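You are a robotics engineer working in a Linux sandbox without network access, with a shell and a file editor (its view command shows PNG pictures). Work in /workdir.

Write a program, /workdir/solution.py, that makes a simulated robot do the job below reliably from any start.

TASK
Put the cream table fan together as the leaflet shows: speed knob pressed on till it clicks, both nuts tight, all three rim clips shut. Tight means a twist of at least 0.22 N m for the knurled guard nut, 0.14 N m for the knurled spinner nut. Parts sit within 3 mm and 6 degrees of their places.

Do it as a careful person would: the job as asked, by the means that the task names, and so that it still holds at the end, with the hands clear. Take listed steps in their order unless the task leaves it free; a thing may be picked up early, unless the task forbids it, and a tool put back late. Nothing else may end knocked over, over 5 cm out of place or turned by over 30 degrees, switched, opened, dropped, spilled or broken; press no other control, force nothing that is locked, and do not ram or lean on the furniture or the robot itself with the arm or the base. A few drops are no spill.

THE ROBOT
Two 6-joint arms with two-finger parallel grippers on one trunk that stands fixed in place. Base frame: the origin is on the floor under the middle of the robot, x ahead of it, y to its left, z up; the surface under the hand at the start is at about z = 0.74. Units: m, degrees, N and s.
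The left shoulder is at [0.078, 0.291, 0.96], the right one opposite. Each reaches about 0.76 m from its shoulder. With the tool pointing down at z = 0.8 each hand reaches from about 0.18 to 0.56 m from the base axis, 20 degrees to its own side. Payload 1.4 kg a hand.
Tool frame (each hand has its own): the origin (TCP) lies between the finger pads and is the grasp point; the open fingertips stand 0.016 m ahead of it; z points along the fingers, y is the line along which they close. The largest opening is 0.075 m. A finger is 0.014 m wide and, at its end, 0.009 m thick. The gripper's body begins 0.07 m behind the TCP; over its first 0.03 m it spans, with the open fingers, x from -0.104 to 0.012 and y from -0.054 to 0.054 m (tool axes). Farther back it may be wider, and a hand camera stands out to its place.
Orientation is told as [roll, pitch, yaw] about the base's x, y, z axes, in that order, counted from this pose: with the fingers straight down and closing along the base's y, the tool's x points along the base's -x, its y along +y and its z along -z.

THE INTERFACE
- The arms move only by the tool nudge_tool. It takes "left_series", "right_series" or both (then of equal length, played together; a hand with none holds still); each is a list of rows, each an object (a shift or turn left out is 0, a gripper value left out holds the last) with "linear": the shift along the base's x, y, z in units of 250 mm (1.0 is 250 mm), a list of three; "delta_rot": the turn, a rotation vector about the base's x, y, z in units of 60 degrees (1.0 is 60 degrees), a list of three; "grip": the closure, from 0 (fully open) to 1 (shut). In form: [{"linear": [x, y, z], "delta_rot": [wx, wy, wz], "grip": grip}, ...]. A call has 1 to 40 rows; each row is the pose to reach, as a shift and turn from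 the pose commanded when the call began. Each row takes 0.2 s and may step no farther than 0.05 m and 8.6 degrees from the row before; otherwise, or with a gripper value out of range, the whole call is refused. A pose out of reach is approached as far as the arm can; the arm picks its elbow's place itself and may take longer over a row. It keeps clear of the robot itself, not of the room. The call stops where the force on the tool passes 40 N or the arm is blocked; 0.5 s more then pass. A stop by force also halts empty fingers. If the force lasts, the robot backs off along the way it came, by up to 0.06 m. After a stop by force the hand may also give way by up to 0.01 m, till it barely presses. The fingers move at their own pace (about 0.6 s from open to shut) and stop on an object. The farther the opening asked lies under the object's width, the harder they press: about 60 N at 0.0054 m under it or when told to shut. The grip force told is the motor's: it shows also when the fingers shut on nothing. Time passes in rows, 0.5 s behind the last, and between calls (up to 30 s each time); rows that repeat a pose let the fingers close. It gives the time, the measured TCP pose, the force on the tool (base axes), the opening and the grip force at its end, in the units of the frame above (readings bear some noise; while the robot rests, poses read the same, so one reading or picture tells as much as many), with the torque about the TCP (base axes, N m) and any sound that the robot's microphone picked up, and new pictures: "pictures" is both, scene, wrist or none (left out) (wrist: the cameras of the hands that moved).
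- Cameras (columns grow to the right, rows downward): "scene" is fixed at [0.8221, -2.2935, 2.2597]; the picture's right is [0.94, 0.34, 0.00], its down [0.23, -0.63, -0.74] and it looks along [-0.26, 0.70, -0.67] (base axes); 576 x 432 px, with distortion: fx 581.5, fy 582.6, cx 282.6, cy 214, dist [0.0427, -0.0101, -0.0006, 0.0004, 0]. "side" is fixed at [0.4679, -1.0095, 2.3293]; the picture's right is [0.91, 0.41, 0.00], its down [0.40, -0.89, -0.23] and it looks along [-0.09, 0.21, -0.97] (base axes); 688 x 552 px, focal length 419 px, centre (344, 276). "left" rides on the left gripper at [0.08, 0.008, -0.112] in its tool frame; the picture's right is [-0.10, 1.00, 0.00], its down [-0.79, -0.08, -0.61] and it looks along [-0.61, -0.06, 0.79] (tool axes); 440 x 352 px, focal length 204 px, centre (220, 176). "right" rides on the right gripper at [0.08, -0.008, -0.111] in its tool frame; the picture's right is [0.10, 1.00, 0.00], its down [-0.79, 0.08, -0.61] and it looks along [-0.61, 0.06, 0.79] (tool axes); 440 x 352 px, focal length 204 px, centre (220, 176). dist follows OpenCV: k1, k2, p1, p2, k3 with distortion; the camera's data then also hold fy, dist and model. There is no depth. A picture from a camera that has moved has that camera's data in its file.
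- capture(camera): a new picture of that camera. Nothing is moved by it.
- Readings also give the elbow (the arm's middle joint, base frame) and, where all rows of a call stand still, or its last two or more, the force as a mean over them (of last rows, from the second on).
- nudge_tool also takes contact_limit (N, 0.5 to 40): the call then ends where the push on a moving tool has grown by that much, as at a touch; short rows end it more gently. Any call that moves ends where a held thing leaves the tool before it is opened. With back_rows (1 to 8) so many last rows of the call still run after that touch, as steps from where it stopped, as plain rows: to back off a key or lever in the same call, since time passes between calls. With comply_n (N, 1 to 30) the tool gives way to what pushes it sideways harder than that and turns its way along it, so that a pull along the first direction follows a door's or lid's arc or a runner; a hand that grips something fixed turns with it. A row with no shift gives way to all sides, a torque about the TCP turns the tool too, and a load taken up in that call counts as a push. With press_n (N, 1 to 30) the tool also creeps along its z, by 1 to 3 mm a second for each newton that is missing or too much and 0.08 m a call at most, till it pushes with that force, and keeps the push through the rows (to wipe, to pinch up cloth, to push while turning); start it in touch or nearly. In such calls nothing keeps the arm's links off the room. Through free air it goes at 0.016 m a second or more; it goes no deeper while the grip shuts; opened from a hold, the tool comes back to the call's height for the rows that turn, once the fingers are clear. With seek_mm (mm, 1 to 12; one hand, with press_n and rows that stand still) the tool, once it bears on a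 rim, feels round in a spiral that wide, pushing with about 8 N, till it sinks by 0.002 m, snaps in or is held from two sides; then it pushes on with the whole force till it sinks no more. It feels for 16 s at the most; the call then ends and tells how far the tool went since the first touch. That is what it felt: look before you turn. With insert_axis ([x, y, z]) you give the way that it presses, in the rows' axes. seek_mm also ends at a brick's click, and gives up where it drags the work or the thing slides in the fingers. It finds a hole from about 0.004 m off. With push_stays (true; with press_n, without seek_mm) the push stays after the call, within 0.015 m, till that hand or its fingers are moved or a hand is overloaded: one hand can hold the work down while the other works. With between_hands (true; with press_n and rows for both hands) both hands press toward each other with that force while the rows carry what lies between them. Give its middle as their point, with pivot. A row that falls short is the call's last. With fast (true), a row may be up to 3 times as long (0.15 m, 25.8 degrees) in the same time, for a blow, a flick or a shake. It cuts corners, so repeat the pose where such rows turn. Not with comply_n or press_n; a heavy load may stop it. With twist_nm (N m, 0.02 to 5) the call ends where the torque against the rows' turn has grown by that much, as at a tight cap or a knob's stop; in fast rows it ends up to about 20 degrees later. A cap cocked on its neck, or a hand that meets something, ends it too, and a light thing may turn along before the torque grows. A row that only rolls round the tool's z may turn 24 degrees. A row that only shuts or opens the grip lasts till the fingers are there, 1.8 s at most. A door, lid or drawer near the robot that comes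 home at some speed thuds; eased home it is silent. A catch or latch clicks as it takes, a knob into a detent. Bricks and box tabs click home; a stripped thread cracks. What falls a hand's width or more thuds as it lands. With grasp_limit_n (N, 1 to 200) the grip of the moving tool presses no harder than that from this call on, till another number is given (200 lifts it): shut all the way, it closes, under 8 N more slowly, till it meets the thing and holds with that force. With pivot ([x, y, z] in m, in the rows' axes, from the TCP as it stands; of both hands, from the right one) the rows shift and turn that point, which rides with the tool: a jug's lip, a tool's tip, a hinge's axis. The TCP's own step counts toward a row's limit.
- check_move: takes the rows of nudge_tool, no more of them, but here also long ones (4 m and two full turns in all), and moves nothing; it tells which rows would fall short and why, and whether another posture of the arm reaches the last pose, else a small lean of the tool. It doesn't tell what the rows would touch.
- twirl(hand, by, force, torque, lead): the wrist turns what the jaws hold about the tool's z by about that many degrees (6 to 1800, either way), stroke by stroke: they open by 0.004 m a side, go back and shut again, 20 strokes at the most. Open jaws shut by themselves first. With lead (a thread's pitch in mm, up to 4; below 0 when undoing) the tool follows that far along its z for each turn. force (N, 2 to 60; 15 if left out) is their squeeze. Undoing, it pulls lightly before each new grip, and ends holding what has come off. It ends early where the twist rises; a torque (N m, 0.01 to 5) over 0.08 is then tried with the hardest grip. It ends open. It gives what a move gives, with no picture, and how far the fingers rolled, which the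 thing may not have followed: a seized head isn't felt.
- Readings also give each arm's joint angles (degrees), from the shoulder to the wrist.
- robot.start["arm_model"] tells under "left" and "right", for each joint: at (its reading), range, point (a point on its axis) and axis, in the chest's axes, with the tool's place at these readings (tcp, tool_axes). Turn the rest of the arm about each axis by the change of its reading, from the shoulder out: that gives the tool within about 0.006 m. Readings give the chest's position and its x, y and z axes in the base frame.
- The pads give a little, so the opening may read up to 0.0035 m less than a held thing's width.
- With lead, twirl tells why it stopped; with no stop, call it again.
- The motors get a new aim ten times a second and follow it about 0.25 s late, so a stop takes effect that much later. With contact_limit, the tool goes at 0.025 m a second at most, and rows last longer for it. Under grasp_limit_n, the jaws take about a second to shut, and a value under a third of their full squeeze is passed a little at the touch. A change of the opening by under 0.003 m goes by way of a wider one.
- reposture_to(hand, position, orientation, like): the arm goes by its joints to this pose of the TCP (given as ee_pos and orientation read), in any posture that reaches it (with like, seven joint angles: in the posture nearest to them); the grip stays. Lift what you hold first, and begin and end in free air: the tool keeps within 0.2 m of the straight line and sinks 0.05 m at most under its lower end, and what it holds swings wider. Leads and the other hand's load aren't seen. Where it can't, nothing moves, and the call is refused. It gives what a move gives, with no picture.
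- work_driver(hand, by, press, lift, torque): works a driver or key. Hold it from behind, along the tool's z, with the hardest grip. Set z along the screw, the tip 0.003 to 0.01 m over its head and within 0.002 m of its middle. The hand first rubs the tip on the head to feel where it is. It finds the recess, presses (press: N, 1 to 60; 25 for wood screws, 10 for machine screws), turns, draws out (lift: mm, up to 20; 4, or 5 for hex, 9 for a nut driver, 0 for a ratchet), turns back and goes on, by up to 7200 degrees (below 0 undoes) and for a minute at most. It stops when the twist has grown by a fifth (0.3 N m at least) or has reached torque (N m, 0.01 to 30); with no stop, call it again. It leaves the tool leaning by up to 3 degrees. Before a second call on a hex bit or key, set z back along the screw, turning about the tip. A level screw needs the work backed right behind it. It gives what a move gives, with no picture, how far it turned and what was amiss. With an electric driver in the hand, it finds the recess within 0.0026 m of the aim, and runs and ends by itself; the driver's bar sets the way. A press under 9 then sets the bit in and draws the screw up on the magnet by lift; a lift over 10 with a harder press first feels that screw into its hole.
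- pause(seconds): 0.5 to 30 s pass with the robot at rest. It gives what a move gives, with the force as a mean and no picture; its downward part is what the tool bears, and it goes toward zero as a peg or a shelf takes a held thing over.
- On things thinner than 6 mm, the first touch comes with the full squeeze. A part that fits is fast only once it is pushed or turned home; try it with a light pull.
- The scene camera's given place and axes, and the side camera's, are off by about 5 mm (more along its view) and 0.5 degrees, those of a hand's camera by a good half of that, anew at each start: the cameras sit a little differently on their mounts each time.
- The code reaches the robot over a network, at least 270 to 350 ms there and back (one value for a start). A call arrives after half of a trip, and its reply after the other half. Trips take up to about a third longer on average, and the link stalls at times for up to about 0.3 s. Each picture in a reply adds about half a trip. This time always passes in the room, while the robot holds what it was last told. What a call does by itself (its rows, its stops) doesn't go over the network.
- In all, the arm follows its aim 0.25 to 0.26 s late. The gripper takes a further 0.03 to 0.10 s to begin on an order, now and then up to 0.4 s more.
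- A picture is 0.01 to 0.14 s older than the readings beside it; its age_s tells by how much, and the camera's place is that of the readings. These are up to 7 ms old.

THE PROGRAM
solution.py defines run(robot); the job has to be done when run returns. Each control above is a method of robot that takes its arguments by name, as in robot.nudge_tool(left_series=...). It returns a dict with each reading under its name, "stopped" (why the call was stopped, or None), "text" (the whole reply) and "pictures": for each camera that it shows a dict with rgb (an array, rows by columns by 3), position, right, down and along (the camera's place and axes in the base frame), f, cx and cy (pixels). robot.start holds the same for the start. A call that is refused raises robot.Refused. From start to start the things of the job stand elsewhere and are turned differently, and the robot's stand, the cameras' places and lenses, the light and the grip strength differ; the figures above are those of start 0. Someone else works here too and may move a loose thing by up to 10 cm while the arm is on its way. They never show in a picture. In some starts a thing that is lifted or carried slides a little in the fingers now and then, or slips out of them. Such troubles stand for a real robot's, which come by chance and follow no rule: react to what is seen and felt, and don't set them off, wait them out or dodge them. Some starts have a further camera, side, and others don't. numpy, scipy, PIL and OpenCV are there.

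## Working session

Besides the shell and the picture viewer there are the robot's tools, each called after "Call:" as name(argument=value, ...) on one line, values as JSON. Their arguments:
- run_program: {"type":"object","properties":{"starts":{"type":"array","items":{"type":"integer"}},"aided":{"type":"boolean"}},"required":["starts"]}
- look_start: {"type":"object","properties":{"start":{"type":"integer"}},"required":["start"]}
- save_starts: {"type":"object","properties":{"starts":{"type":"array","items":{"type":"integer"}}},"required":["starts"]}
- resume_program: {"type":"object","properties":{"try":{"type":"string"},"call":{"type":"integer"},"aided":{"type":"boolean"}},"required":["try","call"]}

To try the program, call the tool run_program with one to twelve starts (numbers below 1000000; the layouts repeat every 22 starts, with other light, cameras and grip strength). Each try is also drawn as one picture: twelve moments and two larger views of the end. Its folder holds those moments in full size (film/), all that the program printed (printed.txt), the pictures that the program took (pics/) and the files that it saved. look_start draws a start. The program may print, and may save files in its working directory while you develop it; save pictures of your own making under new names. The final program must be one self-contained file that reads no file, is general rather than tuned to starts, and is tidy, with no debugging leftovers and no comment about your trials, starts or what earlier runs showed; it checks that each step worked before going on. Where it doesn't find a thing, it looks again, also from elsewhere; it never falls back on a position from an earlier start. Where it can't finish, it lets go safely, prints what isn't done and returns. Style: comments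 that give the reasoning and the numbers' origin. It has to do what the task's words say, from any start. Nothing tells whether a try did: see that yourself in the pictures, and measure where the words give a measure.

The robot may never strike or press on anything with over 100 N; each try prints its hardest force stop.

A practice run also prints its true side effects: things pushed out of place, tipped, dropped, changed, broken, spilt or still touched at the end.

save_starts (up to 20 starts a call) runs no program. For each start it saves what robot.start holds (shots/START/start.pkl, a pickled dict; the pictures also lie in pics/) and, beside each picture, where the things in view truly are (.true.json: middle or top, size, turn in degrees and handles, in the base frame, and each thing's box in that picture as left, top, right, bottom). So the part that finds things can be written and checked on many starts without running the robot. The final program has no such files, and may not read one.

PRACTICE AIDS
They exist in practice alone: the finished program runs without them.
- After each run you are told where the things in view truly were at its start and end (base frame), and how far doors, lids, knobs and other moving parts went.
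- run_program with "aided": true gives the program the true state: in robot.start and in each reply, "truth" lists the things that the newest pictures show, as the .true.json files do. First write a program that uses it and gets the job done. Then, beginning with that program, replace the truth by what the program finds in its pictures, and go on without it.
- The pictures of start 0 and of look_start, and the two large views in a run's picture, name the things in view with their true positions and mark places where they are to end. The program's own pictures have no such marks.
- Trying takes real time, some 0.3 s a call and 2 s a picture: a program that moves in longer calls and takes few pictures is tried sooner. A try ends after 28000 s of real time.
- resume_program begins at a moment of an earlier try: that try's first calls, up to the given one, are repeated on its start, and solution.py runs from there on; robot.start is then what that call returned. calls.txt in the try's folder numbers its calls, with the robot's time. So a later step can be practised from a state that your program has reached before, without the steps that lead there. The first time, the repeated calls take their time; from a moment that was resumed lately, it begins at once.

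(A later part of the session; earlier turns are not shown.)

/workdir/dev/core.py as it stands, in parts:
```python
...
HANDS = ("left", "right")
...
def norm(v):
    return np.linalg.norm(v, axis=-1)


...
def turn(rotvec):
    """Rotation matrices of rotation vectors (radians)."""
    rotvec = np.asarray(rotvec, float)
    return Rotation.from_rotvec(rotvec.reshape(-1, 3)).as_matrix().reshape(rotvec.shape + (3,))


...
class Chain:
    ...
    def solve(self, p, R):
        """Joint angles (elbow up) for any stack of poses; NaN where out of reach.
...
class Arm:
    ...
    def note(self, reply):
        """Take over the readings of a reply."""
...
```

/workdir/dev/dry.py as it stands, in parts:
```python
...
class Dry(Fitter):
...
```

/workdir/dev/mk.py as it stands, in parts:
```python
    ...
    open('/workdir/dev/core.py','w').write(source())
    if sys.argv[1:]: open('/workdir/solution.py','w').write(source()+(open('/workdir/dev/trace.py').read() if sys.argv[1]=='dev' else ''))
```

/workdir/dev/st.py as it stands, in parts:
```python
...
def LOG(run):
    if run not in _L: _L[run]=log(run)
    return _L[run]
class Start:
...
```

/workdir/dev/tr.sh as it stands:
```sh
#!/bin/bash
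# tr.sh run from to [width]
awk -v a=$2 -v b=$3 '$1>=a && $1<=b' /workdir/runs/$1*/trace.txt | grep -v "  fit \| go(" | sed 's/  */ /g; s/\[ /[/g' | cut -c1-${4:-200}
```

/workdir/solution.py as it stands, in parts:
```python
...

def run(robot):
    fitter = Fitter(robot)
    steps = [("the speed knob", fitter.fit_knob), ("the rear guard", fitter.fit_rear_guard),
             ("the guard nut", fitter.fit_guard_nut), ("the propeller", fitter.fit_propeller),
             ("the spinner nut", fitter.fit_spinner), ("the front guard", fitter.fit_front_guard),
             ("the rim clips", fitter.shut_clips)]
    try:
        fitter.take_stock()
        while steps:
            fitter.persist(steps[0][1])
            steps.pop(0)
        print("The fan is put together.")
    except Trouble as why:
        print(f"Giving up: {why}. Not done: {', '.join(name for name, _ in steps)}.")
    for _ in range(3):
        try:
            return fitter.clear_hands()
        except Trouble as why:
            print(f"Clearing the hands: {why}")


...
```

```bash
cd /workdir; export OMP_NUM_THREADS=1 OPENBLAS_NUM_THREADS=1; cat > /tmp/a2.py <<'E'
import sys; sys.path.insert(0,'/workdir/dev')
from st import *
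np.set_printoptions(linewidth=200,suppress=True,precision=3)
import glob
for f in sorted(glob.glob('runs/03[12]_*')):
  run=f[5:]; L=LOG(run); b=Dry(Start(run))
  for arm in b.arms:
    h=arm.name; arm.note(L[0][2]); aim=arm.read; out=[]
    for n,(name,kw,r) in enumerate(L):
        if name!='nudge_tool' or h+'_series' not in kw: continue
        rows=kw[h+'_series']; x=rows[-1]
        aim=aim[0]+0.25*np.array(x['linear']),turn(np.radians(60*np.array(x['delta_rot'])))@aim[1]
        arm.note(r)
        dq=np.degrees(arm.told.solve(*aim)-arm.q)
        out.append((n,np.degrees(arm.q[2]),dq[2],dq[1],norm(r[h+'_wrist_force']),np.degrees(arm.q[1])))
        if r['stopped']: aim=arm.read
    out=np.array(out); big=out[np.abs(out[:,2])>1.2]
    print(run,h,'median %.2f'%np.nanmedian(np.abs(out[:,2])),'min elbow %.0f'%out[:,1].min(),' '.join('%d:q%.0f/%.0f d%.1f F%.0f'%(a[0],a[5],a[1],a[2],a[4]) for a in big[:6]))
E
python3 /tmp/a2.py | cut -c1-230
```

```text
031_start101 left median 0.22 min elbow 67 
031_start101 right median 0.21 min elbow 67 
031_start102 left median 0.13 min elbow 67 
031_start102 right median 0.21 min elbow 68 
031_start103 left median 0.17 min elbow 67 
031_start103 right median 0.20 min elbow 67 
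031_start104 left median 0.23 min elbow 68 
031_start104 right median 0.26 min elbow 67 
031_start105 left median 0.17 min elbow 67 
031_start105 right median 0.18 min elbow 67 
031_start106 left median 0.20 min elbow 68 
031_start106 right median 0.21 min elbow 67 
031_start107 left median 0.25 min elbow 67 
031_start107 right median 0.23 min elbow 68 
031_start108 left median 0.13 min elbow 67 
031_start108 right median 0.33 min elbow 68 57:q19/74 d-1.3 F3
031_start109 left median 0.19 min elbow 68 
031_start109 right median 0.22 min elbow 67 
031_start86 left median 0.20 min elbow 67 
031_start86 right median 0.25 min elbow 67 
031_start87 left median 0.22 min elbow 68 
031_start87 right median 0.17 min elbow 68 
031_start98 left median 0.25 min elbow 67 
031_start98 right median 0.31 min elbow 67 
032_start114 left median 0.55 min elbow 29 165:q42/65 d1.3 F2 168:q58/35 d-1.2 F5 171:q57/37 d-1.4 F1 183:q56/39 d-1.2 F1 184:q56/39 d-1.5 F2 214:q56/40 d-1.5 F2
032_start114 right median 0.43 min elbow 25 119:q31/110 d-1.3 F2 305:q69/52 d-1.3 F2 307:q65/61 d1.2 F4 322:q62/37 d-2.7 F4 326:q65/33 d-2.8 F1 327:q66/34 d-2.6 F2
032_start120 left median 0.43 min elbow 26 95:q70/44 d1.4 F2 105:q63/43 d-1.4 F2 113:q67/34 d-1.6 F3 164:q53/26 d1.5 F2 177:q61/29 d-2.1 F5 178:q60/31 d-2.0 F6
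032_start120 right median 0.34 min elbow 24 391:q70/40 d-1.9 F6 408:q35/63 d-2.4 F6 423:q33/67 d-1.6 F1 440:q33/67 d-1.5 F3 451:q33/68 d-1.2 F1 462:q33/66 d-1.4 F1
032_start121 left median 0.39 min elbow 28 525:q49/28 d3.8 F2 526:q48/35 d2.5 F1 529:q44/42 d-4.3 F2 573:q49/51 d-1.9 F1 574:q49/56 d-2.6 F4 576:q48/62 d-1.6 F1
032_start121 right median 0.26 min elbow 26 81:q74/35 d-2.1 F3 182:q42/61 d-1.9 F6 289:q35/75 d-11.5 F1 296:q34/76 d3.7 F1 303:q76/27 d-2.0 F3 304:q70/48 d-3.4 F5
032_start123 left median 0.41 min elbow 23 344:q85/25 d-1.3 F2 347:q87/25 d-1.4 F3 349:q55/93 d1.4 F4 355:q61/55 d-1.7 F2 356:q63/55 d-2.2 F1 362:q64/55 d-1.3 F2
032_start123 right median 0.36 min elbow 30 187:q68/38 d-1.9 F3 188:q66/44 d-1.6 F2 197:q45/39 d-1.9 F5 325:q38/68 d-17.3 F2 332:q38/70 d2.1 F2 388:q74/31 d2.7 F6
032_start124 left median 0.30 min elbow 24 160:q45/45 d1.2 F1 171:q50/49 d-2.1 F7 284:q37/74 d-19.6 F4 292:q38/73 d7.2 F2 303:q76/43 d-1.2 F2 305:q78/40 d1.5 F6
032_start124 right median 0.28 min elbow 23 313:q72/35 d1.5 F2 324:q26/72 d-1.2 F1 347:q69/41 d-1.2 F3 368:q29/72 d-2.1 F6 471:q23/85 d-8.7 F1 475:q30/73 d1.2 F1
032_start125 left median 0.49 min elbow 26 162:q49/29 d-3.1 F5 182:q53/40 d-2.3 F3 200:q40/65 d-21.5 F4 222:q50/48 d-1.2 F2 241:q51/46 d-1.4 F1 252:q50/48 d-1.2 F2
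032_start125 right median 0.52 min elbow 19 57:q19/74 d-1.3 F1 114:q61/36 d1.4 F2 341:q79/21 d4.8 F3 342:q71/39 d4.6 F2 344:q72/42 d2.0 F2 345:q71/43 d2.8 F2
032_start126 left median 0.31 min elbow 26 114:q64/44 d-1.2 F7 180:q41/53 d1.4 F2 263:q51/47 d-1.4 F2 311:q38/71 d-24.5 F5 318:q36/75 d4.8 F1 436:q39/60 d-1.3 F2
032_start126 right median 0.30 min elbow 20 339:q67/43 d-1.2 F2 349:q70/42 d-2.0 F0 351:q70/41 d-1.5 F1 583:q56/20 d4.2 F2 642:q47/38 d1.5 F2 645:q49/30 d2.2 F1
032_start127 left median 0.36 min elbow 30 340:q71/36 d-4.3 F1 343:q73/45 d-1.5 F2 345:q75/43 d-1.5 F3 346:q75/44 d-1.5 F1 347:q75/44 d-1.5 F2 348:q71/44 d-1.9 F7
032_start127 right median 0.36 min elbow 23 155:q67/46 d-1.6 F2 156:q72/38 d-1.2 F2 158:q76/38 d-1.4 F2 163:q74/36 d-1.3 F5 200:q52/43 d-1.5 F8 213:q48/50 d-1.6 F1
032_start128 left median 0.27 min elbow 39 
032_start128 right median 0.31 min elbow 34 126:q41/93 d-1.4 F1 163:q77/38 d-1.2 F2 164:q77/38 d-1.2 F2 165:q74/37 d-1.9 F8 186:q44/39 d1.3 F2 206:q46/55 d-1.5 F1
032_start129 left median 0.43 min elbow 25 116:q46/28 d-1.4 F4 117:q43/37 d1.5 F3 179:q57/34 d-2.6 F6 184:q42/62 d-1.2 F1 187:q54/41 d-1.3 F2 188:q54/41 d-1.4 F2
032_start129 right median 0.34 min elbow 24 364:q59/59 d1.5 F1 415:q31/71 d1.3 F1 493:q25/83 d-11.9 F2 499:q24/84 d4.7 F1 545:q24/75 d-1.3 F1 551:q54/30 d2.3 F4
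032_start130 left median 0.35 min elbow 31 189:q60/37 d-1.6 F1 425:q64/46 d-1.3 F5 433:q68/45 d-2.1 F1 435:q65/45 d-1.6 F1 626:q50/31 d-2.3 F4 627:q49/36 d-1.8 F3
032_start130 right median 0.35 min elbow 27 198:q59/47 d1.3 F2 211:q71/46 d1.4 F2 256:q41/61 d-1.4 F8 362:q33/77 d-14.4 F3 369:q33/76 d2.9 F1 385:q78/44 d1.4 F6
032_start131 left median 0.32 min elbow 21 241:q51/30 d-4.5 F2 242:q50/38 d-1.5 F2 247:q51/35 d-1.3 F4 273:q50/50 d-1.6 F5 278:q46/57 d-1.7 F2 330:q49/54 d-1.3 F1
032_start131 right median 0.26 min elbow 34 57:q19/74 d-1.4 F5 158:q60/45 d-1.4 F2 401:q65/48 d-1.4 F5 404:q74/40 d-2.8 F11 407:q71/43 d-7.8 F38 408:q-15/99 d3.4 F2
```

```bash
cd /workdir; export OMP_NUM_THREADS=1 OPENBLAS_NUM_THREADS=1; cat > /tmp/a3.py <<'E'
import sys; sys.path.insert(0,'/workdir/dev')
from st import *
np.set_printoptions(linewidth=200,suppress=True,precision=3)
run=sys.argv[1]; L=LOG(run); b=Dry(Start(run))
arm=getattr(b,sys.argv[4]); h=arm.name
arm.note(L[0][2]); aim=arm.read
for n,(name,kw,r) in enumerate(L):
    if name!='nudge_tool': continue
    if h+'_series' not in kw:
        if int(sys.argv[2])<=n<=int(sys.argv[3]): print(n,'other',r['clock'],r[h+'_joint angles'],r[h+'_wrist_force'])
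        continue
    rows=kw[h+'_series']
    P=aim[0]+0.25*np.array([x['linear'] for x in rows]); R=turn(np.radians(60*np.array([x['delta_rot'] for x in rows])))@aim[1]
    aim=P[-1],R[-1]
    arm.note(r)
    if int(sys.argv[2])<=n<=int(sys.argv[3]):
        print(n,r['clock'],'elbow cmd',np.degrees(arm.told.solve(P,R)[:,2]).round(1),'got',r[h+'_joint angles'],r[h+'_wrist_force'],r[h+'_torque'],r[h+'_elbow'])
    if r['stopped']: aim=arm.read
E
python3 /tmp/a3.py 032_start131 396 420 right; python3 /tmp/a3.py 030_start87 220 226 right;  cat runs/032_start131/printed.txt | tail -8 | cut -c1-300
```

```text
396 other 1013.2 [-17.3, -16.1, 0.0, 101.8, 62.4, 90.3, -3.7] [0.2, 0.2, 0.0]
398 other 1015.7 [-17.3, -16.1, 0.0, 101.8, 62.4, 90.3, -3.7] [-0.4, 0.3, 0.6]
399 other 1020.4 [-17.3, -16.1, 0.0, 101.8, 62.4, 90.3, -3.7] [-0.1, -0.2, 0.9]
400 1021.9 elbow cmd [102.1 102.1] got [-17.3, -16.1, 0.0, 101.8, 62.4, 90.2, -3.7] [-0.3, -0.3, 0.5] [-0.05, 0.01, 0.02] [0.0106, -0.2854, 1.2128]
401 1026.9 elbow cmd [100.   96.3  92.7  89.2  85.7  82.3  78.9  75.5  72.2  69.1  66.   62.9  59.9  56.9  53.9  50.9  47.9  46.3  46.3] got [18.9, 65.3, 0.0, 47.6, 12.4, 99.1, 8.1] [-4.7, -1.9, 0.0] [0.02, -0.04, 0.0] [0.3037, -0.2141, 1.0706]
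402 1028.4 elbow cmd [46.7 47.1 47.1] got [18.9, 66.2, 0.0, 46.0, 12.0, 99.1, 8.1] [-1.9, -1.3, -0.5] [0.03, -0.03, 0.0] [0.3074, -0.2151, 1.0671]
404 1031.3 elbow cmd [45.4 44.1 42.7 41.3 39.6 37.8 36.8 36.8] got [19.2, 74.4, 0.0, 39.2, 11.4, 99.6, 8.6] [-10.2, -3.6, 1.2] [0.06, 0.01, 0.0] [0.3201, -0.2085, 1.0298]
407 1034.4 elbow cmd [39.  37.9 36.2 35.1 35.1] got [19.2, 70.7, 0.0, 42.8, 19.1, 99.6, 8.5] [-35.3, -13.3, -2.6] [0.04, -0.06, -0.03] [0.3164, -0.2132, 1.0481]
408 1039.6 elbow cmd [ 37.   40.8  44.7  48.5  52.4  56.3  60.3  64.2  68.   71.9  75.8  79.7  83.6  87.6  91.7  95.8 100.  102.1 102.1] got [-16.8, -15.4, 0.0, 98.7, 65.8, 90.5, -3.5] [0.9, -0.3, 1.6] [0.01, 0.03, -0.03] [0.0122, -0.2843, 1.2136]
410 other 1045.9 [-16.8, -15.4, 0.0, 99.3, 65.2, 90.5, -3.5] [0.8, 0.4, 1.1]
411 other 1047.5 [-16.8, -15.4, 0.0, 99.4, 65.2, 90.5, -3.5] [1.9, -0.1, 1.2]
413 other 1049.7 [-16.8, -15.4, 0.0, 99.4, 65.2, 90.5, -3.5] [0.1, -0.3, 0.9]
414 other 1051.1 [-16.8, -15.4, 0.0, 99.4, 65.1, 90.5, -3.5] [-0.4, 0.1, -0.1]
415 other 1052.8 [-16.8, -15.4, 0.0, 99.5, 65.1, 90.5, -3.5] [1.2, -0.1, 0.0]
417 other 1055.4 [-16.8, -15.4, 0.0, 99.5, 65.1, 90.5, -3.5] [0.4, -0.4, 1.2]
418 other 1060.9 [-16.8, -15.4, 0.0, 99.6, 65.1, 90.5, -3.5] [-0.9, 0.0, 1.3]
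419 1065.7 elbow cmd [97.4 93.1 88.8 84.7 80.6 76.6 72.7 68.8 65.  61.2 57.5 53.8 50.1 46.4 42.8 40.9 40.9] got [10.2, 63.9, 0.0, 43.3, 33.1, 66.8, -61.1] [-1.8, -0.7, -1.8] [0.05, 0.0, 0.01] [0.3152, -0.2551, 1.075]
221 other 537.6 [-18.2, -8.6, 0.0, 98.6, 72.4, 91.1, -4.3] [-0.7, 1.2, 0.5]
222 544.1 elbow cmd [96.8 93.4 90.2 87.  83.9 80.9 77.9 75.1 72.3 69.5 66.9 64.2 61.6 59.1 56.6 54.1 51.7 49.8 48.1 46.5 44.9 43.3 41.7 40.1 38.6 37.8 37.8] got [58.1, 64.7, 0.0, 39.2, 31.3, 75.4, -46.3] [-0.6, -2.4, 0.0] [-0.01, 0.0, -0.01] [0.1962, -0.0784, 1.0756]
224 549.3 elbow cmd [38.9 38.7 38.6 38.4 38.3 38.2 38.  37.9 37.7 37.6 37.4 37.3 37.2 37.1 37.1] got [66.0, 65.5, 0.0, 39.2, 30.7, 109.1, 50.1] [-0.4, -1.7, 0.1] [0.01, 0.01, 0.0] [0.1682, -0.0645, 1.0725]
fit_guard_nut: the guard nut is not where it was
fit_propeller: the propeller is not where it was
fit_propeller: the right hand was stopped in row 19 (right hand): the arm was blocked; the commanded pose is now the measured one
ended early: lost
calls 420 clock 1065.7 real 1223 cpu 69
```

```bash
cd /workdir; export OMP_NUM_THREADS=1 OPENBLAS_NUM_THREADS=1; cat > /tmp/mkx.py <<'E'
import sys; sys.path.insert(0,'/workdir/dev')
from st import *
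L=LOG('032_start131')
calls={n:L[n][1] for n in (401,402,404,407,408)}
open('/workdir/solution.py','w').write('calls='+repr(calls)+'''
def run(robot):
    def p(n,r): print(n,r['clock'],r['right_joint angles'],r['right_wrist_force'],r['right_torque'],r['stopped'])
    p('start',robot.start)
    for n,kw in calls.items():
        p(n,robot.nudge_tool(**kw))
        for k in range(4): p('  ',robot.pause(seconds=0.5))
''')
E
python3 /tmp/mkx.py; wc solution.py
```

```text
   7  460 8977 solution.py
```

Call:
resume_program(try="032_start131", call=400, aided=true)

```text
start 131: the program ran to its end; ended at 1051 s after 25 calls; force stops 0; side effects: none; picture: runs/033_start131/film.png
truly, at the start (base frame, m): cream table fan middle [0.506, -0.032, 0.841], turned 138.0 degrees; rear guard middle [0.583, -0.212, 0.757], turned -45.0 degrees; blue propeller middle [0.731, -0.108, 0.753], turned 43.0 degrees; front guard middle [0.304, 0.08, 0.768], turned -36.0 degrees; speed knob middle [0.423, 0.303, 0.749], turned 68.0 degrees; knurled guard nut middle [0.508, 0.162, 0.747], turned -115.0 degrees; knurled spinner nut middle [0.43, 0.214, 0.749], turned 138.0 degrees; back rim clip middle [0.365, 0.163, 0.748], turned to 110.0 degrees (shut 0.0, open 110.0); red plug middle [0.288, 0.285, 0.746], turned -45.0 degrees; red test lead middle [0.181, 0.207, 0.742]; left rim clip middle [0.201, 0.09, 0.748], turned to 110.0 degrees (shut 0.0, open 110.0); red plug middle [0.26, 0.314, 0.746], turned -45.0 degrees; yellow plug middle [0.232, 0.342, 0.746], turned -45.0 degrees; yellow test lead middle [0.124, 0.263, 0.742]; right rim clip middle [0.346, -0.015, 0.748], turned to 110.0 degrees (shut 0.0, open 110.0); yellow plug middle [0.203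, 0.37, 0.746], turned -45.0 degrees
truly, at the end (base frame, m): cream table fan middle [0.506, -0.033, 0.841], turned 138.0 degrees; rear guard middle [0.485, -0.055, 0.907], turned -42.0 degrees; blue propeller middle [0.731, -0.107, 0.753], turned 49.0 degrees; front guard middle [0.304, 0.08, 0.768], turned -36.0 degrees; speed knob middle [0.551, 0.018, 0.773], turned -104.0 degrees; knurled guard nut middle [0.485, -0.055, 0.903], turned -38.0 degrees; knurled spinner nut middle [0.43, 0.214, 0.749], turned 138.0 degrees; yellow plug middle [0.203, 0.37, 0.746], turned -45.0 degrees; yellow plug middle [0.232, 0.342, 0.746], turned -45.0 degrees; red plug middle [0.26, 0.314, 0.746], turned -45.0 degrees; red plug middle [0.288, 0.285, 0.746], turned -45.0 degrees; yellow test lead middle [0.124, 0.263, 0.742]; red test lead middle [0.181, 0.207, 0.742]; back rim clip middle [0.365, 0.163, 0.748], turned to 110.0 degrees (shut 0.0, open 110.0); red test lead middle [-0.045, 0.433, 0.742]; left rim clip middle [0.201, 0.09, 0.748], turned to 110.0 degrees (shut 0.0, open 110.0)
truly, parts that move: back rim clip turns from 0 (shut) to 110 (open) degrees: 110 at the start, 110 to 110 on the way, 110 at the end; left rim clip turns from 0 (shut) to 110 (open) degrees: 110 at the start, 110 to 110 on the way, 110 at the end; right rim clip turns from 0 (shut) to 110 (open) degrees: 110 at the start, 110 to 110 on the way, 110 at the end
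.2, 90.3, -3.6] [0.2, 0.3, 0.2] [-0.01, 0.02, 0.03] None
401 1013.3 [18.8, 66.5, 0.0, 48.5, 13.6, 99.1, 7.8] [-0.8, -0.1, 0.2] [-0.03, 0.01, 0.02] stopped in row 19 (right hand): the arm was blocked; the commanded pose is now the measured one
   1014.6 [18.8, 66.5, 0.0, 48.5, 13.6, 99.1, 7.8] [-0.2, -0.6, -0.5] [0.01, 0.03, 0.01] None
   1016.0 [18.8, 66.5, 0.0, 48.4, 13.6, 99.1, 7.8] [-1.1, -0.2, -0.1] [0.01, 0.01, 0.03] None
   1017.3 [18.8, 66.4, 0.0, 48.4, 13.6, 99.1, 7.8] [-0.5, 0.0, 0.2] [-0.05, 0.03, 0.01] None
   1018.6 [18.8, 66.4, 0.0, 48.4, 13.6, 99.1, 7.8] [-0.9, -0.8, 0.1] [-0.02, 0.03, -0.01] None
402 1020.0 [18.9, 66.6, 0.0, 48.2, 12.3, 99.1, 7.8] [0.6, -0.6, 0.1] [0.01, 0.0, 0.02] None
   1021.4 [18.9, 66.6, 0.0, 48.2, 12.3, 99.1, 7.8] [0.7, -0.3, 0.2] [-0.04, 0.04, 0.0] None
   1022.7 [18.9, 66.6, 0.0, 48.2, 12.3, 99.1, 7.8] [1.1, 0.5, 0.6] [0.01, 0.03, -0.02] None
   1024.1 [18.8, 66.6, 0.0, 48.2, 12.3, 99.1, 7.8] [0.3, 0.2, 0.5] [-0.01, 0.0, 0.01] None
   1025.4 [18.8, 66.6, 0.0, 48.2, 12.3, 99.1, 7.8] [0.0, -0.6, -0.5] [0.01, 0.02, 0.0] None
404 1027.9 [19.1, 74.9, 0.0, 40.2, 11.5, 99.5, 8.1] [-6.3, -2.1, 0.5] [0.03, -0.06, 0.03] None
   1029.2 [19.1, 74.9, 0.0, 39.6, 11.8, 99.5, 8.1] [-4.3, -2.5, 0.6] [0.0, -0.04, 0.03] None
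   1030.5 [19.1, 74.9, 0.0, 39.6, 11.8, 99.5, 8.1] [-5.4, -2.2, -0.1] [0.01, -0.06, 0.04] None
   1031.9 [19.1, 74.9, 0.0, 39.6, 11.8, 99.5, 8.1] [-5.4, -2.0, 0.0] [0.03, -0.03, 0.03] None
   1033.2 [19.1, 74.9, 0.0, 39.5, 11.8, 99.5, 8.1] [-4.9, -2.5, 0.3] [0.03, -0.09, 0.02] None
407 1035.1 [18.9, 70.4, 0.0, 38.4, 18.4, 99.4, 8.1] [-3.2, -1.0, 1.2] [0.01, -0.04, -0.03] None
   1036.4 [18.9, 70.4, 0.0, 38.4, 18.4, 99.4, 8.1] [-1.3, -0.8, -0.2] [0.0, -0.03, 0.02] None
   1037.8 [18.9, 70.4, 0.0, 38.4, 18.4, 99.4, 8.1] [-2.0, -0.7, -0.3] [-0.01, 0.01, 0.02] None
   1039.1 [18.9, 70.4, 0.0, 38.4, 18.4, 99.4, 8.1] [-2.4, -0.6, -0.1] [0.0, 0.0, -0.03] None
   1040.5 [18.9, 70.4, 0.0, 38.4, 18.4, 99.4, 8.1] [-2.0, -0.8, 0.6] [0.0, -0.03, 0.02] None
408 1045.1 [-17.9, -15.9, 0.0, 103.8, 62.7, 90.3, -5.1] [1.5, -0.5, 2.6] [0.04, 0.04, 0.0] None
   1046.5 [-17.9, -15.9, 0.0, 103.9, 62.2, 90.3, -5.1] [1.7, 0.4, 2.2] [-0.01, 0.03, 0.0] None
   1047.8 [-17.9, -15.9, 0.0, 104.3, 62.2, 90.3, -5.1] [0.8, 0.3, 2.2] [-0.02, 0.01, 0.0] None
   1049.2 [-17.9, -15.9, 0.0, 104.3, 62.2, 90.3, -5.1] [1.4, -0.1, 2.0] [-0.03, 0.02, 0.02] None
   1050.5 [-17.9, -15.9, 0.0, 104.4, 62.2, 90.3, -5.1] [0.7, -0.6, 0.9] [0.02, 0.05, -0.01] None
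```

```bash
cd /workdir; export OMP_NUM_THREADS=1 OPENBLAS_NUM_THREADS=1; cat > /tmp/a4.py <<'E'
import sys; sys.path.insert(0,'/workdir/dev')
from st import *
import glob
for f in sorted(glob.glob('runs/032_*')):
  run=f[5:]; L=LOG(run); b=Dry(Start(run)); out=[]
  for n,(name,kw,r) in enumerate(L):
    if 'left_ee_pos' in r:
        for a in b.arms: a.note(r)
    if name=='capture' and kw['camera'] in HANDS:
        a=getattr(b,kw['camera']); p=np.array(r['pictures'][a.name]['position'])
        out.append((n,1000*norm(a.read[0]+a.read[1]@b.mounts[a.name][0]-p)))
  out=np.array(out); print(run,len(out),np.percentile(out[:,1],[50,90]).round(2),' '.join('%d:%.1f'%tuple(x) for x in out[out[:,1]>0.8]))
E
python3 /tmp/a4.py | cut -c1-230; dev/tr.sh 032_start128 195 260 200 | head -70
```

```text
032_start114 165 [0.71 1.12] 23:1.0 48:1.1 56:0.9 60:1.8 62:1.5 89:0.8 93:0.9 96:1.0 103:0.8 104:0.9 118:1.2 122:1.1 128:1.1 137:0.9 138:0.9 151:0.9 156:0.8 157:1.1 161:1.0 164:1.0 172:1.0 195:0.9 216:0.8 239:0.8 258:1.0 281:1.0 3
032_start120 148 [0.69 1.06] 42:1.2 48:1.1 52:1.2 54:0.8 56:0.8 60:0.8 85:0.9 86:0.9 90:0.9 100:0.9 118:1.1 131:0.9 135:0.9 140:0.8 156:0.9 168:1.0 172:0.9 173:1.3 181:0.9 203:1.0 234:0.9 245:0.9 379:0.9 386:0.9 388:1.1 392:2.2 39
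032_start121 128 [0.65 0.99] 9:0.8 11:1.6 27:0.9 35:1.1 38:1.3 54:1.1 62:1.0 66:0.9 70:0.9 88:1.1 92:0.9 96:0.9 103:1.0 111:1.0 120:1.1 124:0.8 134:1.0 158:1.0 160:1.0 165:1.1 205:0.9 305:4.1 334:0.9 363:0.8 509:0.9 518:0.9 530:0.
032_start123 125 [0.73 1.06] 11:0.9 13:0.9 40:1.0 44:1.1 46:1.1 48:1.0 52:0.8 60:1.5 62:1.1 64:1.0 107:0.8 111:0.9 120:1.1 127:1.1 134:1.3 139:1.0 141:1.1 147:1.1 151:0.9 152:0.9 155:0.9 165:0.9 202:0.9 206:0.9 239:0.9 261:0.8 280
032_start124 121 [0.72 1.08] 13:0.8 42:1.0 48:0.9 52:0.9 60:1.4 62:1.3 66:1.0 77:1.1 81:1.2 87:0.9 105:1.0 112:0.9 119:1.0 123:0.8 127:0.9 131:0.9 132:0.9 134:0.9 135:1.0 141:1.1 159:1.2 164:1.2 175:1.0 197:0.9 215:0.9 235:1.6 258
032_start125 138 [0.73 1.21] 40:0.8 60:1.2 64:0.9 75:1.3 85:1.0 97:1.2 111:1.2 115:0.9 117:1.2 123:1.0 127:1.2 132:1.1 135:1.1 136:1.0 146:1.1 147:1.2 166:0.9 170:1.0 175:1.0 186:0.9 208:1.0 229:1.1 268:1.2 289:0.9 312:0.9 320:0.9
032_start126 128 [0.57 0.96] 11:1.0 27:1.2 46:1.1 60:0.9 62:1.2 75:0.9 91:0.8 138:0.9 140:1.0 152:0.8 164:0.9 183:0.9 265:0.9 328:1.1 337:1.0 390:0.9 393:1.0 394:1.0 399:1.0 546:1.0 550:1.0 568:0.9 581:1.0 604:0.9 640:1.4 643:0.9
032_start127 128 [0.68 1.05] 42:1.0 48:1.0 52:1.0 60:1.1 62:1.2 64:0.9 75:0.9 81:1.0 106:1.0 107:0.9 114:1.1 121:1.3 126:0.8 128:0.9 133:0.9 137:0.9 141:1.0 151:1.1 164:1.1 265:1.1 323:0.8 325:1.0 342:1.0 349:2.1 365:0.9 393:1.0 3
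032_start128 76 [0.48 0.88] 42:0.8 48:0.8 50:0.9 52:1.0 60:1.1 62:0.8 87:1.4 91:0.8 101:0.9 121:1.0 130:1.4 135:1.0 144:0.9 189:0.8 190:0.9 193:0.8 198:0.8 199:0.8
032_start129 139 [0.95 1.39] 7:0.8 11:0.9 13:1.0 23:0.9 25:1.1 42:1.1 48:0.8 52:1.1 58:1.1 60:1.5 62:1.5 64:0.8 77:0.9 83:0.9 89:1.2 93:1.1 101:1.0 107:1.0 109:1.2 113:1.0 118:1.1 119:3.2 122:1.4 127:1.3 128:1.0 130:1.1 131:1.0 13
032_start130 148 [0.69 1.15] 13:0.9 25:0.9 42:0.9 48:1.0 52:1.1 60:1.2 62:1.0 109:0.9 124:0.9 136:1.0 140:0.8 144:1.3 149:0.9 163:1.2 199:0.8 204:1.7 206:1.2 212:1.0 235:1.0 236:0.8 239:0.9 244:1.5 245:0.9 249:1.1 250:0.9 381:0.8 
032_start131 118 [0.57 1.24] 25:1.0 42:0.9 52:2.2 58:0.9 60:1.9 62:0.8 83:0.9 111:0.8 113:0.8 117:0.9 121:0.9 125:1.0 129:0.8 151:1.7 154:5.2 157:0.8 165:1.4 169:1.0 177:0.9 200:1.2 206:0.9 216:0.8 218:1.6 220:1.2 246:1.3 250:1.5 
 197 424 settle(right,[0.534 -0.143 0.927],.) -> 0.002177 
 199 424 track_fan((v,v)) -> None [537.6 -138.1 739.7] y-40.0 t0.0 err[3.4 -0.3 -0.3] y-0.0 tt0 
 199 424 track_load(right,(v,v)) -> None [536.6 -137.7 905.1] y110.1 t0.8 err[3.1 -1.3 -0.9] tt1 | on fan [-0.9 -0.3 165.4] true [-1.4 0.6 166. ] y-34 
 202 436 settle(right,[0.534 -0.144 0.926],.) -> 0.001162 
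 202 436 = -> True 
 206 453 swing(right,100) -> {} T[-0.29, 0.27, 0.04] az-39 
 206 453 lift_off(right,[0. 0. 0.151],0.0638)
 207 455 = -> False 
 208 457 lean_on(right) -> {} p[531.9 -133. 917.7] F[-2.4, -1.0, -0.4] 
 208 457 = -> {} 
 209 458 lean_on(right) -> {} p[531.6 -133.1 917.5] F[-1.3, -0.2, -0.2] 
 210 460 grip(right,0.0562) -> {} w56.7 F0.2 
 211 460 track_fan((v)) -> None [537.1 -136.9 739.9] y-39.9 t0.0 err[2.9 -0.1 -0.1] y0.1 tt0 
 211 460 refit(guard nut,(v),(0.0005,0.0005,0.002,1,1,0)) -> True [537. -137.1 897.4] y-0.0 t0.4 err[3.5 0.4 -1.6] tt0 | on fan [0. -0.2 157.5] true [-0.1 -0.9 159. ] y-135 
 211 460 measure_nut(right,guard nut,[0. 0. 0.151]) -> 0.006782 
 213 466 grip(right,0,20) -> {} w44.4 F16.2 
 214 473 swing(right,100) -> {} T[0.09, -0.01, 0.05] az-40 
 215 474 grip(right,0.0562) -> {} w55.9 F0.0 
 217 480 grip(right,0,20) -> {} w44.1 F16.0 
 218 487 swing(right,100) -> {} T[0.17, -0.16, 0.04] az-39 
 219 488 grip(right,0.0562) -> {} w56.1 F0.0 
 223 502 settle(right,[0.535 -0.141 0.918],.) -> 0.001205 
 224 504 grip(right,0,20) -> {} w43.4 F16.8 
 225 511 swing(right,100) -> {} T[0.01, -0.1, 0.06] az-39 
 226 512 grip(right,0.0562) -> {} w56.3 F0.1 
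 228 518 grip(right,0,20) -> {} w44.3 F17.0 
 229 524 swing(right,100) -> {} T[0.05, -0.05, 0.03] az-39 
 230 526 grip(right,0.0562) -> {} w56.1 F0.0 
 231 526 track_fan((v)) -> None [537.5 -137.7 739.8] y-39.8 t0.0 err[3.3 -0.9 -0.2] y0.1 tt0 
 231 526 refit(guard nut,(v),(0.0005,0.0005,0.002,1,1,0)) -> True [537.5 -137.8 895.9] y0.0 t0.4 err[4. -0.3 -2.1] tt0 | on fan [0. -0.1 156.1] true [-0.1 -0.9 158. ] y187 
 231 526 measure_nut(right,guard nut,[0. 0. 0.151]) -> 0.005392 
 233 534 settle(right,[0.535 -0.142 0.917],.) -> 0.001778 
 234 536 grip(right,0,20) -> {} w44.1 F16.6 
 235 543 swing(right,100) -> {} T[0.11, -0.09, 0.03] az-39 
 236 544 grip(right,0.0562) -> {} w56.3 F0.0 
 238 551 settle(right,[0.535 -0.142 0.916],.) -> 0.001649 
 239 553 grip(right,0,20) -> {} w43.5 F16.5 
 240 561 swing(right,100) -> {} T[0.12, -0.22, 0.03] az-40 
 241 562 grip(right,0.0562) -> {} w55.9 F0.1 
 243 568 grip(right,0,20) -> {} w43.7 F16.6 
 244 574 swing(right,100) -> {} T[0.07, -0.11, 0.03] az-39 
 245 575 grip(right,0.0562) -> {} w55.9 F0.0 
 247 582 settle(right,[0.535 -0.142 0.916],.) -> 0.001149 
 248 584 grip(right,0,20) -> {} w44.5 F16.7 
 249 591 swing(right,100) -> {} T[0.08, 0.0, 0.03] az-39 
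 250 592 grip(right,0.0562) -> {} w56.4 F0.0 
 251 592 track_fan((v)) -> None [537.4 -137.2 739.5] y-39.7 t0.0 err[3.2 -0.4 -0.5] y0.3 tt0 
 251 592 refit(guard nut,(v),(0.0005,0.0005,0.002,1,1,0)) -> True [537.4 -137.5 894.5] y-0.0 t0.3 err[3.8 -0.1 -1.5] tt0 | on fan [0.2 -0.3 154.9] true [-0.1 -0.9 156. ] y148 
 251 592 measure_nut(right,guard nut,[0. 0. 0.151]) -> 0.00421 
 253 599 grip(right,0,20) -> {} w43.2 F16.8 
 254 606 swing(right,100) -> {} T[0.09, -0.19, 0.11] az-40 
 255 607 grip(right,0.0562) -> {} w56.0 F0.1 
 257 615 settle(right,[0.535 -0.141 0.915],.) -> 0.002135 
 258 617 grip(right,0,20) -> {} w44.0 F16.6 
 259 624 swing(right,100) -> {} T[0.18, -0.15, 0.08] az-40 
 260 625 grip(right,0.0562) -> {} w56.0 F0.2 
```

```bash
cd /workdir; export OMP_NUM_THREADS=1 OPENBLAS_NUM_THREADS=1; cat > /tmp/a4.py <<'E'
import sys; sys.path.insert(0,'/workdir/dev')
from st import *
import glob
np.set_printoptions(linewidth=200,suppress=True,precision=2)
for run in ('032_start131','032_start129','032_start126'):
  L=LOG(run); b=Dry(Start(run)); out=[]
  print(run,{h:b.mounts[h][0]*1000 for h in HANDS})
  last={}
  for n,(name,kw,r) in enumerate(L):
    if 'left_ee_pos' in r:
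        for a in b.arms:
            a.note(r)
            if a.name in last:
                k,d,p,moved=last.pop(a.name)
                if name=='nudge_tool' and a.name+'_series' not in kw: print('   ',k,a.name,'cam-prev',d,'cam-next',1000*(p-a.read[0]-a.read[1]@b.mounts[a.name][0])) if k<140 else 0
    if name=='capture' and kw['camera'] in HANDS:
        a=getattr(b,kw['camera']); p=np.array(r['pictures'][a.name]['position'])
        d=1000*(p-a.read[0]-a.read[1]@b.mounts[a.name][0]); last[a.name]=(n,d,p,0)
        out.append((n,a.side,*(d@a.read[1]),*d))
  out=np.array(out)
  for s in (1,-1): print(s,'tool frame mean',out[out[:,1]==s,2:5].mean(0),'sd',out[out[:,1]==s,2:5].std(0),'base mean',out[out[:,1]==s,5:].mean(0),out[out[:,1]==s,5:].std(0))
print(L[9][2]['pictures'] or L[10][2]['pictures'])
E
python3 /tmp/a4.py | cut -c1-330
```

```text
032_start131 {'left': array([  79.71,    7.97, -112.43]), 'right': array([  80.64,   -8.3 , -111.65])}
    90 right cam-prev [-0.19 -0.35  0.56] cam-next [-0.29 -0.25  0.56]
    94 right cam-prev [-0.19 -0.35  0.56] cam-next [-0.29 -0.25  0.66]
    104 right cam-prev [-0.29 -0.41  0.45] cam-next [-0.29 -0.41  0.55]
    122 left cam-prev [ 0.23 -0.03  0.09] cam-next [0.23 0.07 0.09]
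    126 left cam-prev [ 0.32  0.16 -0.13] cam-next [ 0.26 -0.03  0.13]
    130 left cam-prev [ 0.26 -0.13  0.13] cam-next [ 0.26 -0.03  0.13]
    139 right cam-prev [ 0.23 -0.63  0.24] cam-next [ 0.03 -0.63 -0.06]
1 tool frame mean [-0.19  0.01  0.07] sd [0.8  0.29 0.26] base mean [0.26 0.07 0.12] [0.47 0.38 0.62]
-1 tool frame mean [-0.    0.29 -0.3 ] sd [1.86 0.69 0.42] base mean [-0.54 -0.28  0.03] [1.19 0.47 1.51]
032_start129 {'left': array([  80.1 ,    7.36, -112.68]), 'right': array([  79.3 ,   -7.23, -111.62])}
    89 right cam-prev [ 0.85 -0.08 -0.83] cam-next [ 0.75  0.02 -0.73]
    93 right cam-prev [ 0.85  0.12 -0.73] cam-next [ 0.75  0.12 -0.83]
    101 right cam-prev [ 0.61  0.16 -0.83] cam-next [ 0.61  0.16 -0.83]
    119 left cam-prev [-0.67  0.36 -3.06] cam-next [ 0.37 -0.69 -0.07]
    123 left cam-prev [ 0.37 -0.69  0.03] cam-next [ 0.58 -0.76  0.15]
    128 left cam-prev [ 0.58 -0.76  0.15] cam-next [ 0.58 -0.76  0.05]
    131 left cam-prev [ 0.58 -0.76  0.15] cam-next [ 0.36 -0.69  0.15]
    135 left cam-prev [ 0.36 -0.69  0.05] cam-next [ 0.36 -0.69  0.05]
1 tool frame mean [-0.64  0.27  0.43] sd [0.48 0.35 0.32] base mean [ 0.59 -0.35  0.1 ] [0.36 0.53 0.48]
-1 tool frame mean [ 0.36 -0.42  0.32] sd [0.42 0.58 0.25] base mean [ 0.39  0.21 -0.34] [0.6  0.49 0.29]
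032_start126 {'left': array([  79.9 ,    8.21, -112.23]), 'right': array([  80.72,   -7.81, -111.53])}
    88 left cam-prev [0.08 0.01 0.17] cam-next [ 0.17 -0.05  0.04]
    92 left cam-prev [ 0.17  0.05 -0.06] cam-next [ 0.17 -0.05  0.14]
    97 left cam-prev [ 0.27 -0.05  0.34] cam-next [ 0.35 -0.01  0.21]
    101 left cam-prev [ 0.35 -0.21  0.11] cam-next [ 0.45 -0.21  0.21]
    109 left cam-prev [ 0.35 -0.21  0.01] cam-next [ 0.35 -0.31  0.11]
1 tool frame mean [-0.27 -0.22  0.04] sd [0.24 0.27 0.2 ] base mean [ 0.1  -0.18  0.16] [0.36 0.25 0.18]
-1 tool frame mean [-0.36  0.06 -0.36] sd [0.29 0.43 0.2 ] base mean [-0.32 -0.04  0.4 ] [0.3  0.41 0.22]
{'left': {'position': array([0.3 , 0.27, 1.11]), 'right': array([0.23, 0.97, 0.03]), 'down': array([ 0.57, -0.16,  0.81]), 'along': array([ 0.79, -0.17, -0.59]), 'f': 203.7, 'cx': 220.0, 'cy': 176.0, 'age_s': 0.021}}
```

```bash
cd /workdir; export OMP_NUM_THREADS=1 OPENBLAS_NUM_THREADS=1; cat > /tmp/a4.py <<'E'
import sys; sys.path.insert(0,'/workdir/dev')
from st import *
L=LOG('032_start129')
k=0
for n,(name,kw,r) in enumerate(L):
    if name=='capture' and k<4: k+=1; print({a:(b.tolist() if hasattr(b,'tolist') else b) for a,b in list(r['pictures'].values())[0].items()}, [x for x in r if x not in('pictures','truth')], r['text'][:300])
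print({a:(b.tolist() if hasattr(b,'tolist') else b) for a,b in L[0][2]['pictures']['left'].items()})
E
python3 /tmp/a4.py | cut -c1-900; dev/tr.sh 032_start128 62 145 200 | grep -v "track_\|refit\|settle\|lean_on\|grip(" | head -70
```

```text
{'position': [0.2047, 0.2409, 1.1203], 'right': [0.5046, 0.8633, 0.0064], 'down': [0.643, -0.3807, 0.6646], 'along': [0.5761, -0.3312, -0.7472], 'f': 203.7, 'cx': 220.0, 'cy': 176.0, 'age_s': 0.089} ['stopped', 'text', 'taken'] taken
{'position': [0.1859, 0.0991, 1.1291], 'right': [-0.4042, 0.9092, -0.0999], 'down': [0.665, 0.367, 0.6505], 'along': [0.6281, 0.1965, -0.7529], 'f': 203.7, 'cx': 220.0, 'cy': 176.0, 'age_s': 0.092} ['stopped', 'text', 'taken'] taken
{'position': [0.3105, 0.3243, 1.1329], 'right': [0.9921, 0.0442, 0.1173], 'down': [-0.0407, -0.7715, 0.6349], 'along': [0.1185, -0.6347, -0.7637], 'f': 203.7, 'cx': 220.0, 'cy': 176.0, 'age_s': 0.093} ['stopped', 'text', 'taken'] taken
{'position': [0.3017, 0.274, 1.1112], 'right': [0.2379, 0.9708, 0.0313], 'down': [0.5649, -0.1645, 0.8086], 'along': [0.7901, -0.1746, -0.5875], 'f': 203.7, 'cx': 220.0, 'cy': 176.0, 'age_s': 0.076} ['stopped', 'text', 'taken'] taken
{'position': [0.165, 0.489, 1.1248], 'right': [0.0956, 0.9952, 0.0188], 'down': [0.7871, -0.0872, 0.6107], 'along': [0.6094, -0.0436, -0.7917], 'f': 203.7, 'cx': 220.0, 'cy': 176.0, 'age_s': 0.083}
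 71 127 locate(fan,(v,v,v,v,v,v,v),0.008,0.7) -> True [534.9 -137.6 743.5] y-39.7 t0.5 cpu4
 71 127 locate(front guard,(v,v,v,v,v,v,v),0.008,0.7) -> True [378.4 -18.8 744.4] y81.9 t0.3 
 71 127 locate(propeller,(v,v,v,v,v,v,v),0.008,0.7) -> True [756.7 -107. 743.4] y12.3 t0.2 
 71 127 locate(rear guard,(v,v,v,v,v,v,v),0.008,0.7) -> True [656. -271.5 743.4] y135.5 t0.7 
 71 127 locate(guard nut,(v,v,v,v,v,v,v),0.008,0.7) -> True [530.1 151.9 745.7] y-0.0 t0.3 
 71 127 locate(speed knob,(v,v,v,v,v,v,v),0.008,0.7) -> True [609.8 25.1 744.1] y-0.0 t0.5 
 71 127 locate(spinner nut,(v,v,v,v,v,v,v),0.008,0.7) -> True [530.3 43.5 743.7] y0.0 t0.5 
 71 127 frame 1.04 [-2. -2.1 -0. ]
 71 127 fan [534.5 -138.7 740. ] y-39.7 t0.0 err[0.3 0. -0. ] y0.3 tt0
 71 127 front guard [378.8 -19.5 740. ] y82.0 t0.0 err[1.4 -0.2 0. ] y-0.1 tt0
 71 127 propeller [756.8 -107.6 740. ] y12.3 t0.0 err[-5.2 2.6 -0. ] y0.3 tt0
 71 127 rear guard [656.6 -272.3 740. ] y135.7 t0.0 err[0.6 0.9 -0. ] y-0.3 tt0
 71 127 guard nut [530.9 151.4 740. ] y-0.0 t0.0 err[1.6 -1.2 0. ] tt0
 71 127 speed knob [610. 24.5 740. ] y-0.0 t0.0 err[0.4 -1.5 0. ] tt0
 71 127 spinner nut [530.1 42.9 740. ] y0.0 t0.0 err[0.9 -0.6 -0. ] tt0
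 71 127 = -> None cpu34
 71 127 fit_knob()
 71 127 put_on(speed knob,[0. -0.098 0.024],None,0.03,0.009,0.003)
 71 127 fetch(speed knob,{},None)
 71 127 pick(speed knob,Plan(1.79 right row8 way3 turn30))
 75 166 confirm(speed knob,(v)) -> None [612.9 25.8 739.7] y-0.0 t0.0 err[3.4 -0.2 -0.3] tt0 
 77 169 confirm(speed knob,(v),0.002) -> None [613.1 26. 738.7] y-0.0 t0.0 err[3.6 0. -1.3] tt0 
 81 176 = -> Plan(1.79 right row8 way3 turn30) 
 81 176 bring(right,([0. -0.098 0.024],.),0.03,0.013)
 85 191 watch(left,[0.472 -0.214 0.777],f) -> True 
 89 197 align(right,([0. -0.098 0.024],.),0.013,True)
 94 208 = -> True 
 94 208 lower(right,([0. -0.098 0.024],.),0.009)
 96 212 = -> -0.0003799 
 101 217 seated(speed knob,[0. -0.098 0.024],(v,v),0.003) -> True 
 101 217 touch(right,.,speed knob,[0. 0. 0.018],0.001,f)
 111 244 !! right None | heard: snap F [-0.1, 0.2, 5.9] T [-0.01, 0.0, 0.02]
 114 248 seated(speed knob,[0. -0.098 0.024],(v)) -> True 
 114 248 fit_rear_guard()
 114 248 look_ahead()
 114 248 plan_drag(f) -> None 
 114 248 plan_drag(f) -> None 
 114 248 put_on(rear guard,[0. 0. 0.149],180,0.068,0.0135)
 114 248 fetch(rear guard,{},180)
 114 248 pick(rear guard,Plan(2.20 right row2 way6 turn180))
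 119 257 confirm(rear guard,(v)) -> None [661.3 -274.3 737.9] y135.2 t0.0 err[5.3 -1.1 -2.1] y-0.8 tt0 
 121 260 confirm(rear guard,(v),0.002) -> None [662. -273.4 737.7] y135.5 t0.0 err[6. -0.2 -2.3] y-0.5 tt0 
 125 267 = -> Plan(2.20 right row2 way6 turn180) 
 125 267 bring(right,([0. 0. 0.149],.),0.068,0.0175)
 128 278 watch(left,[0.539 -0.136 0.907],f) -> True 
 133 289 align(right,([0. 0. 0.149],.),0.0175,True)
 135 289 = -> True 
 135 289 lower(right,([0. 0. 0.149],.),0.0135)
 138 298 = -> 0.007227 
 138 298 lift_off(right,[0. 0. 0.149],0.0175)
 140 303 = -> True 
 142 309 align(right,([0. 0. 0.149],.),0.0175,True)
```

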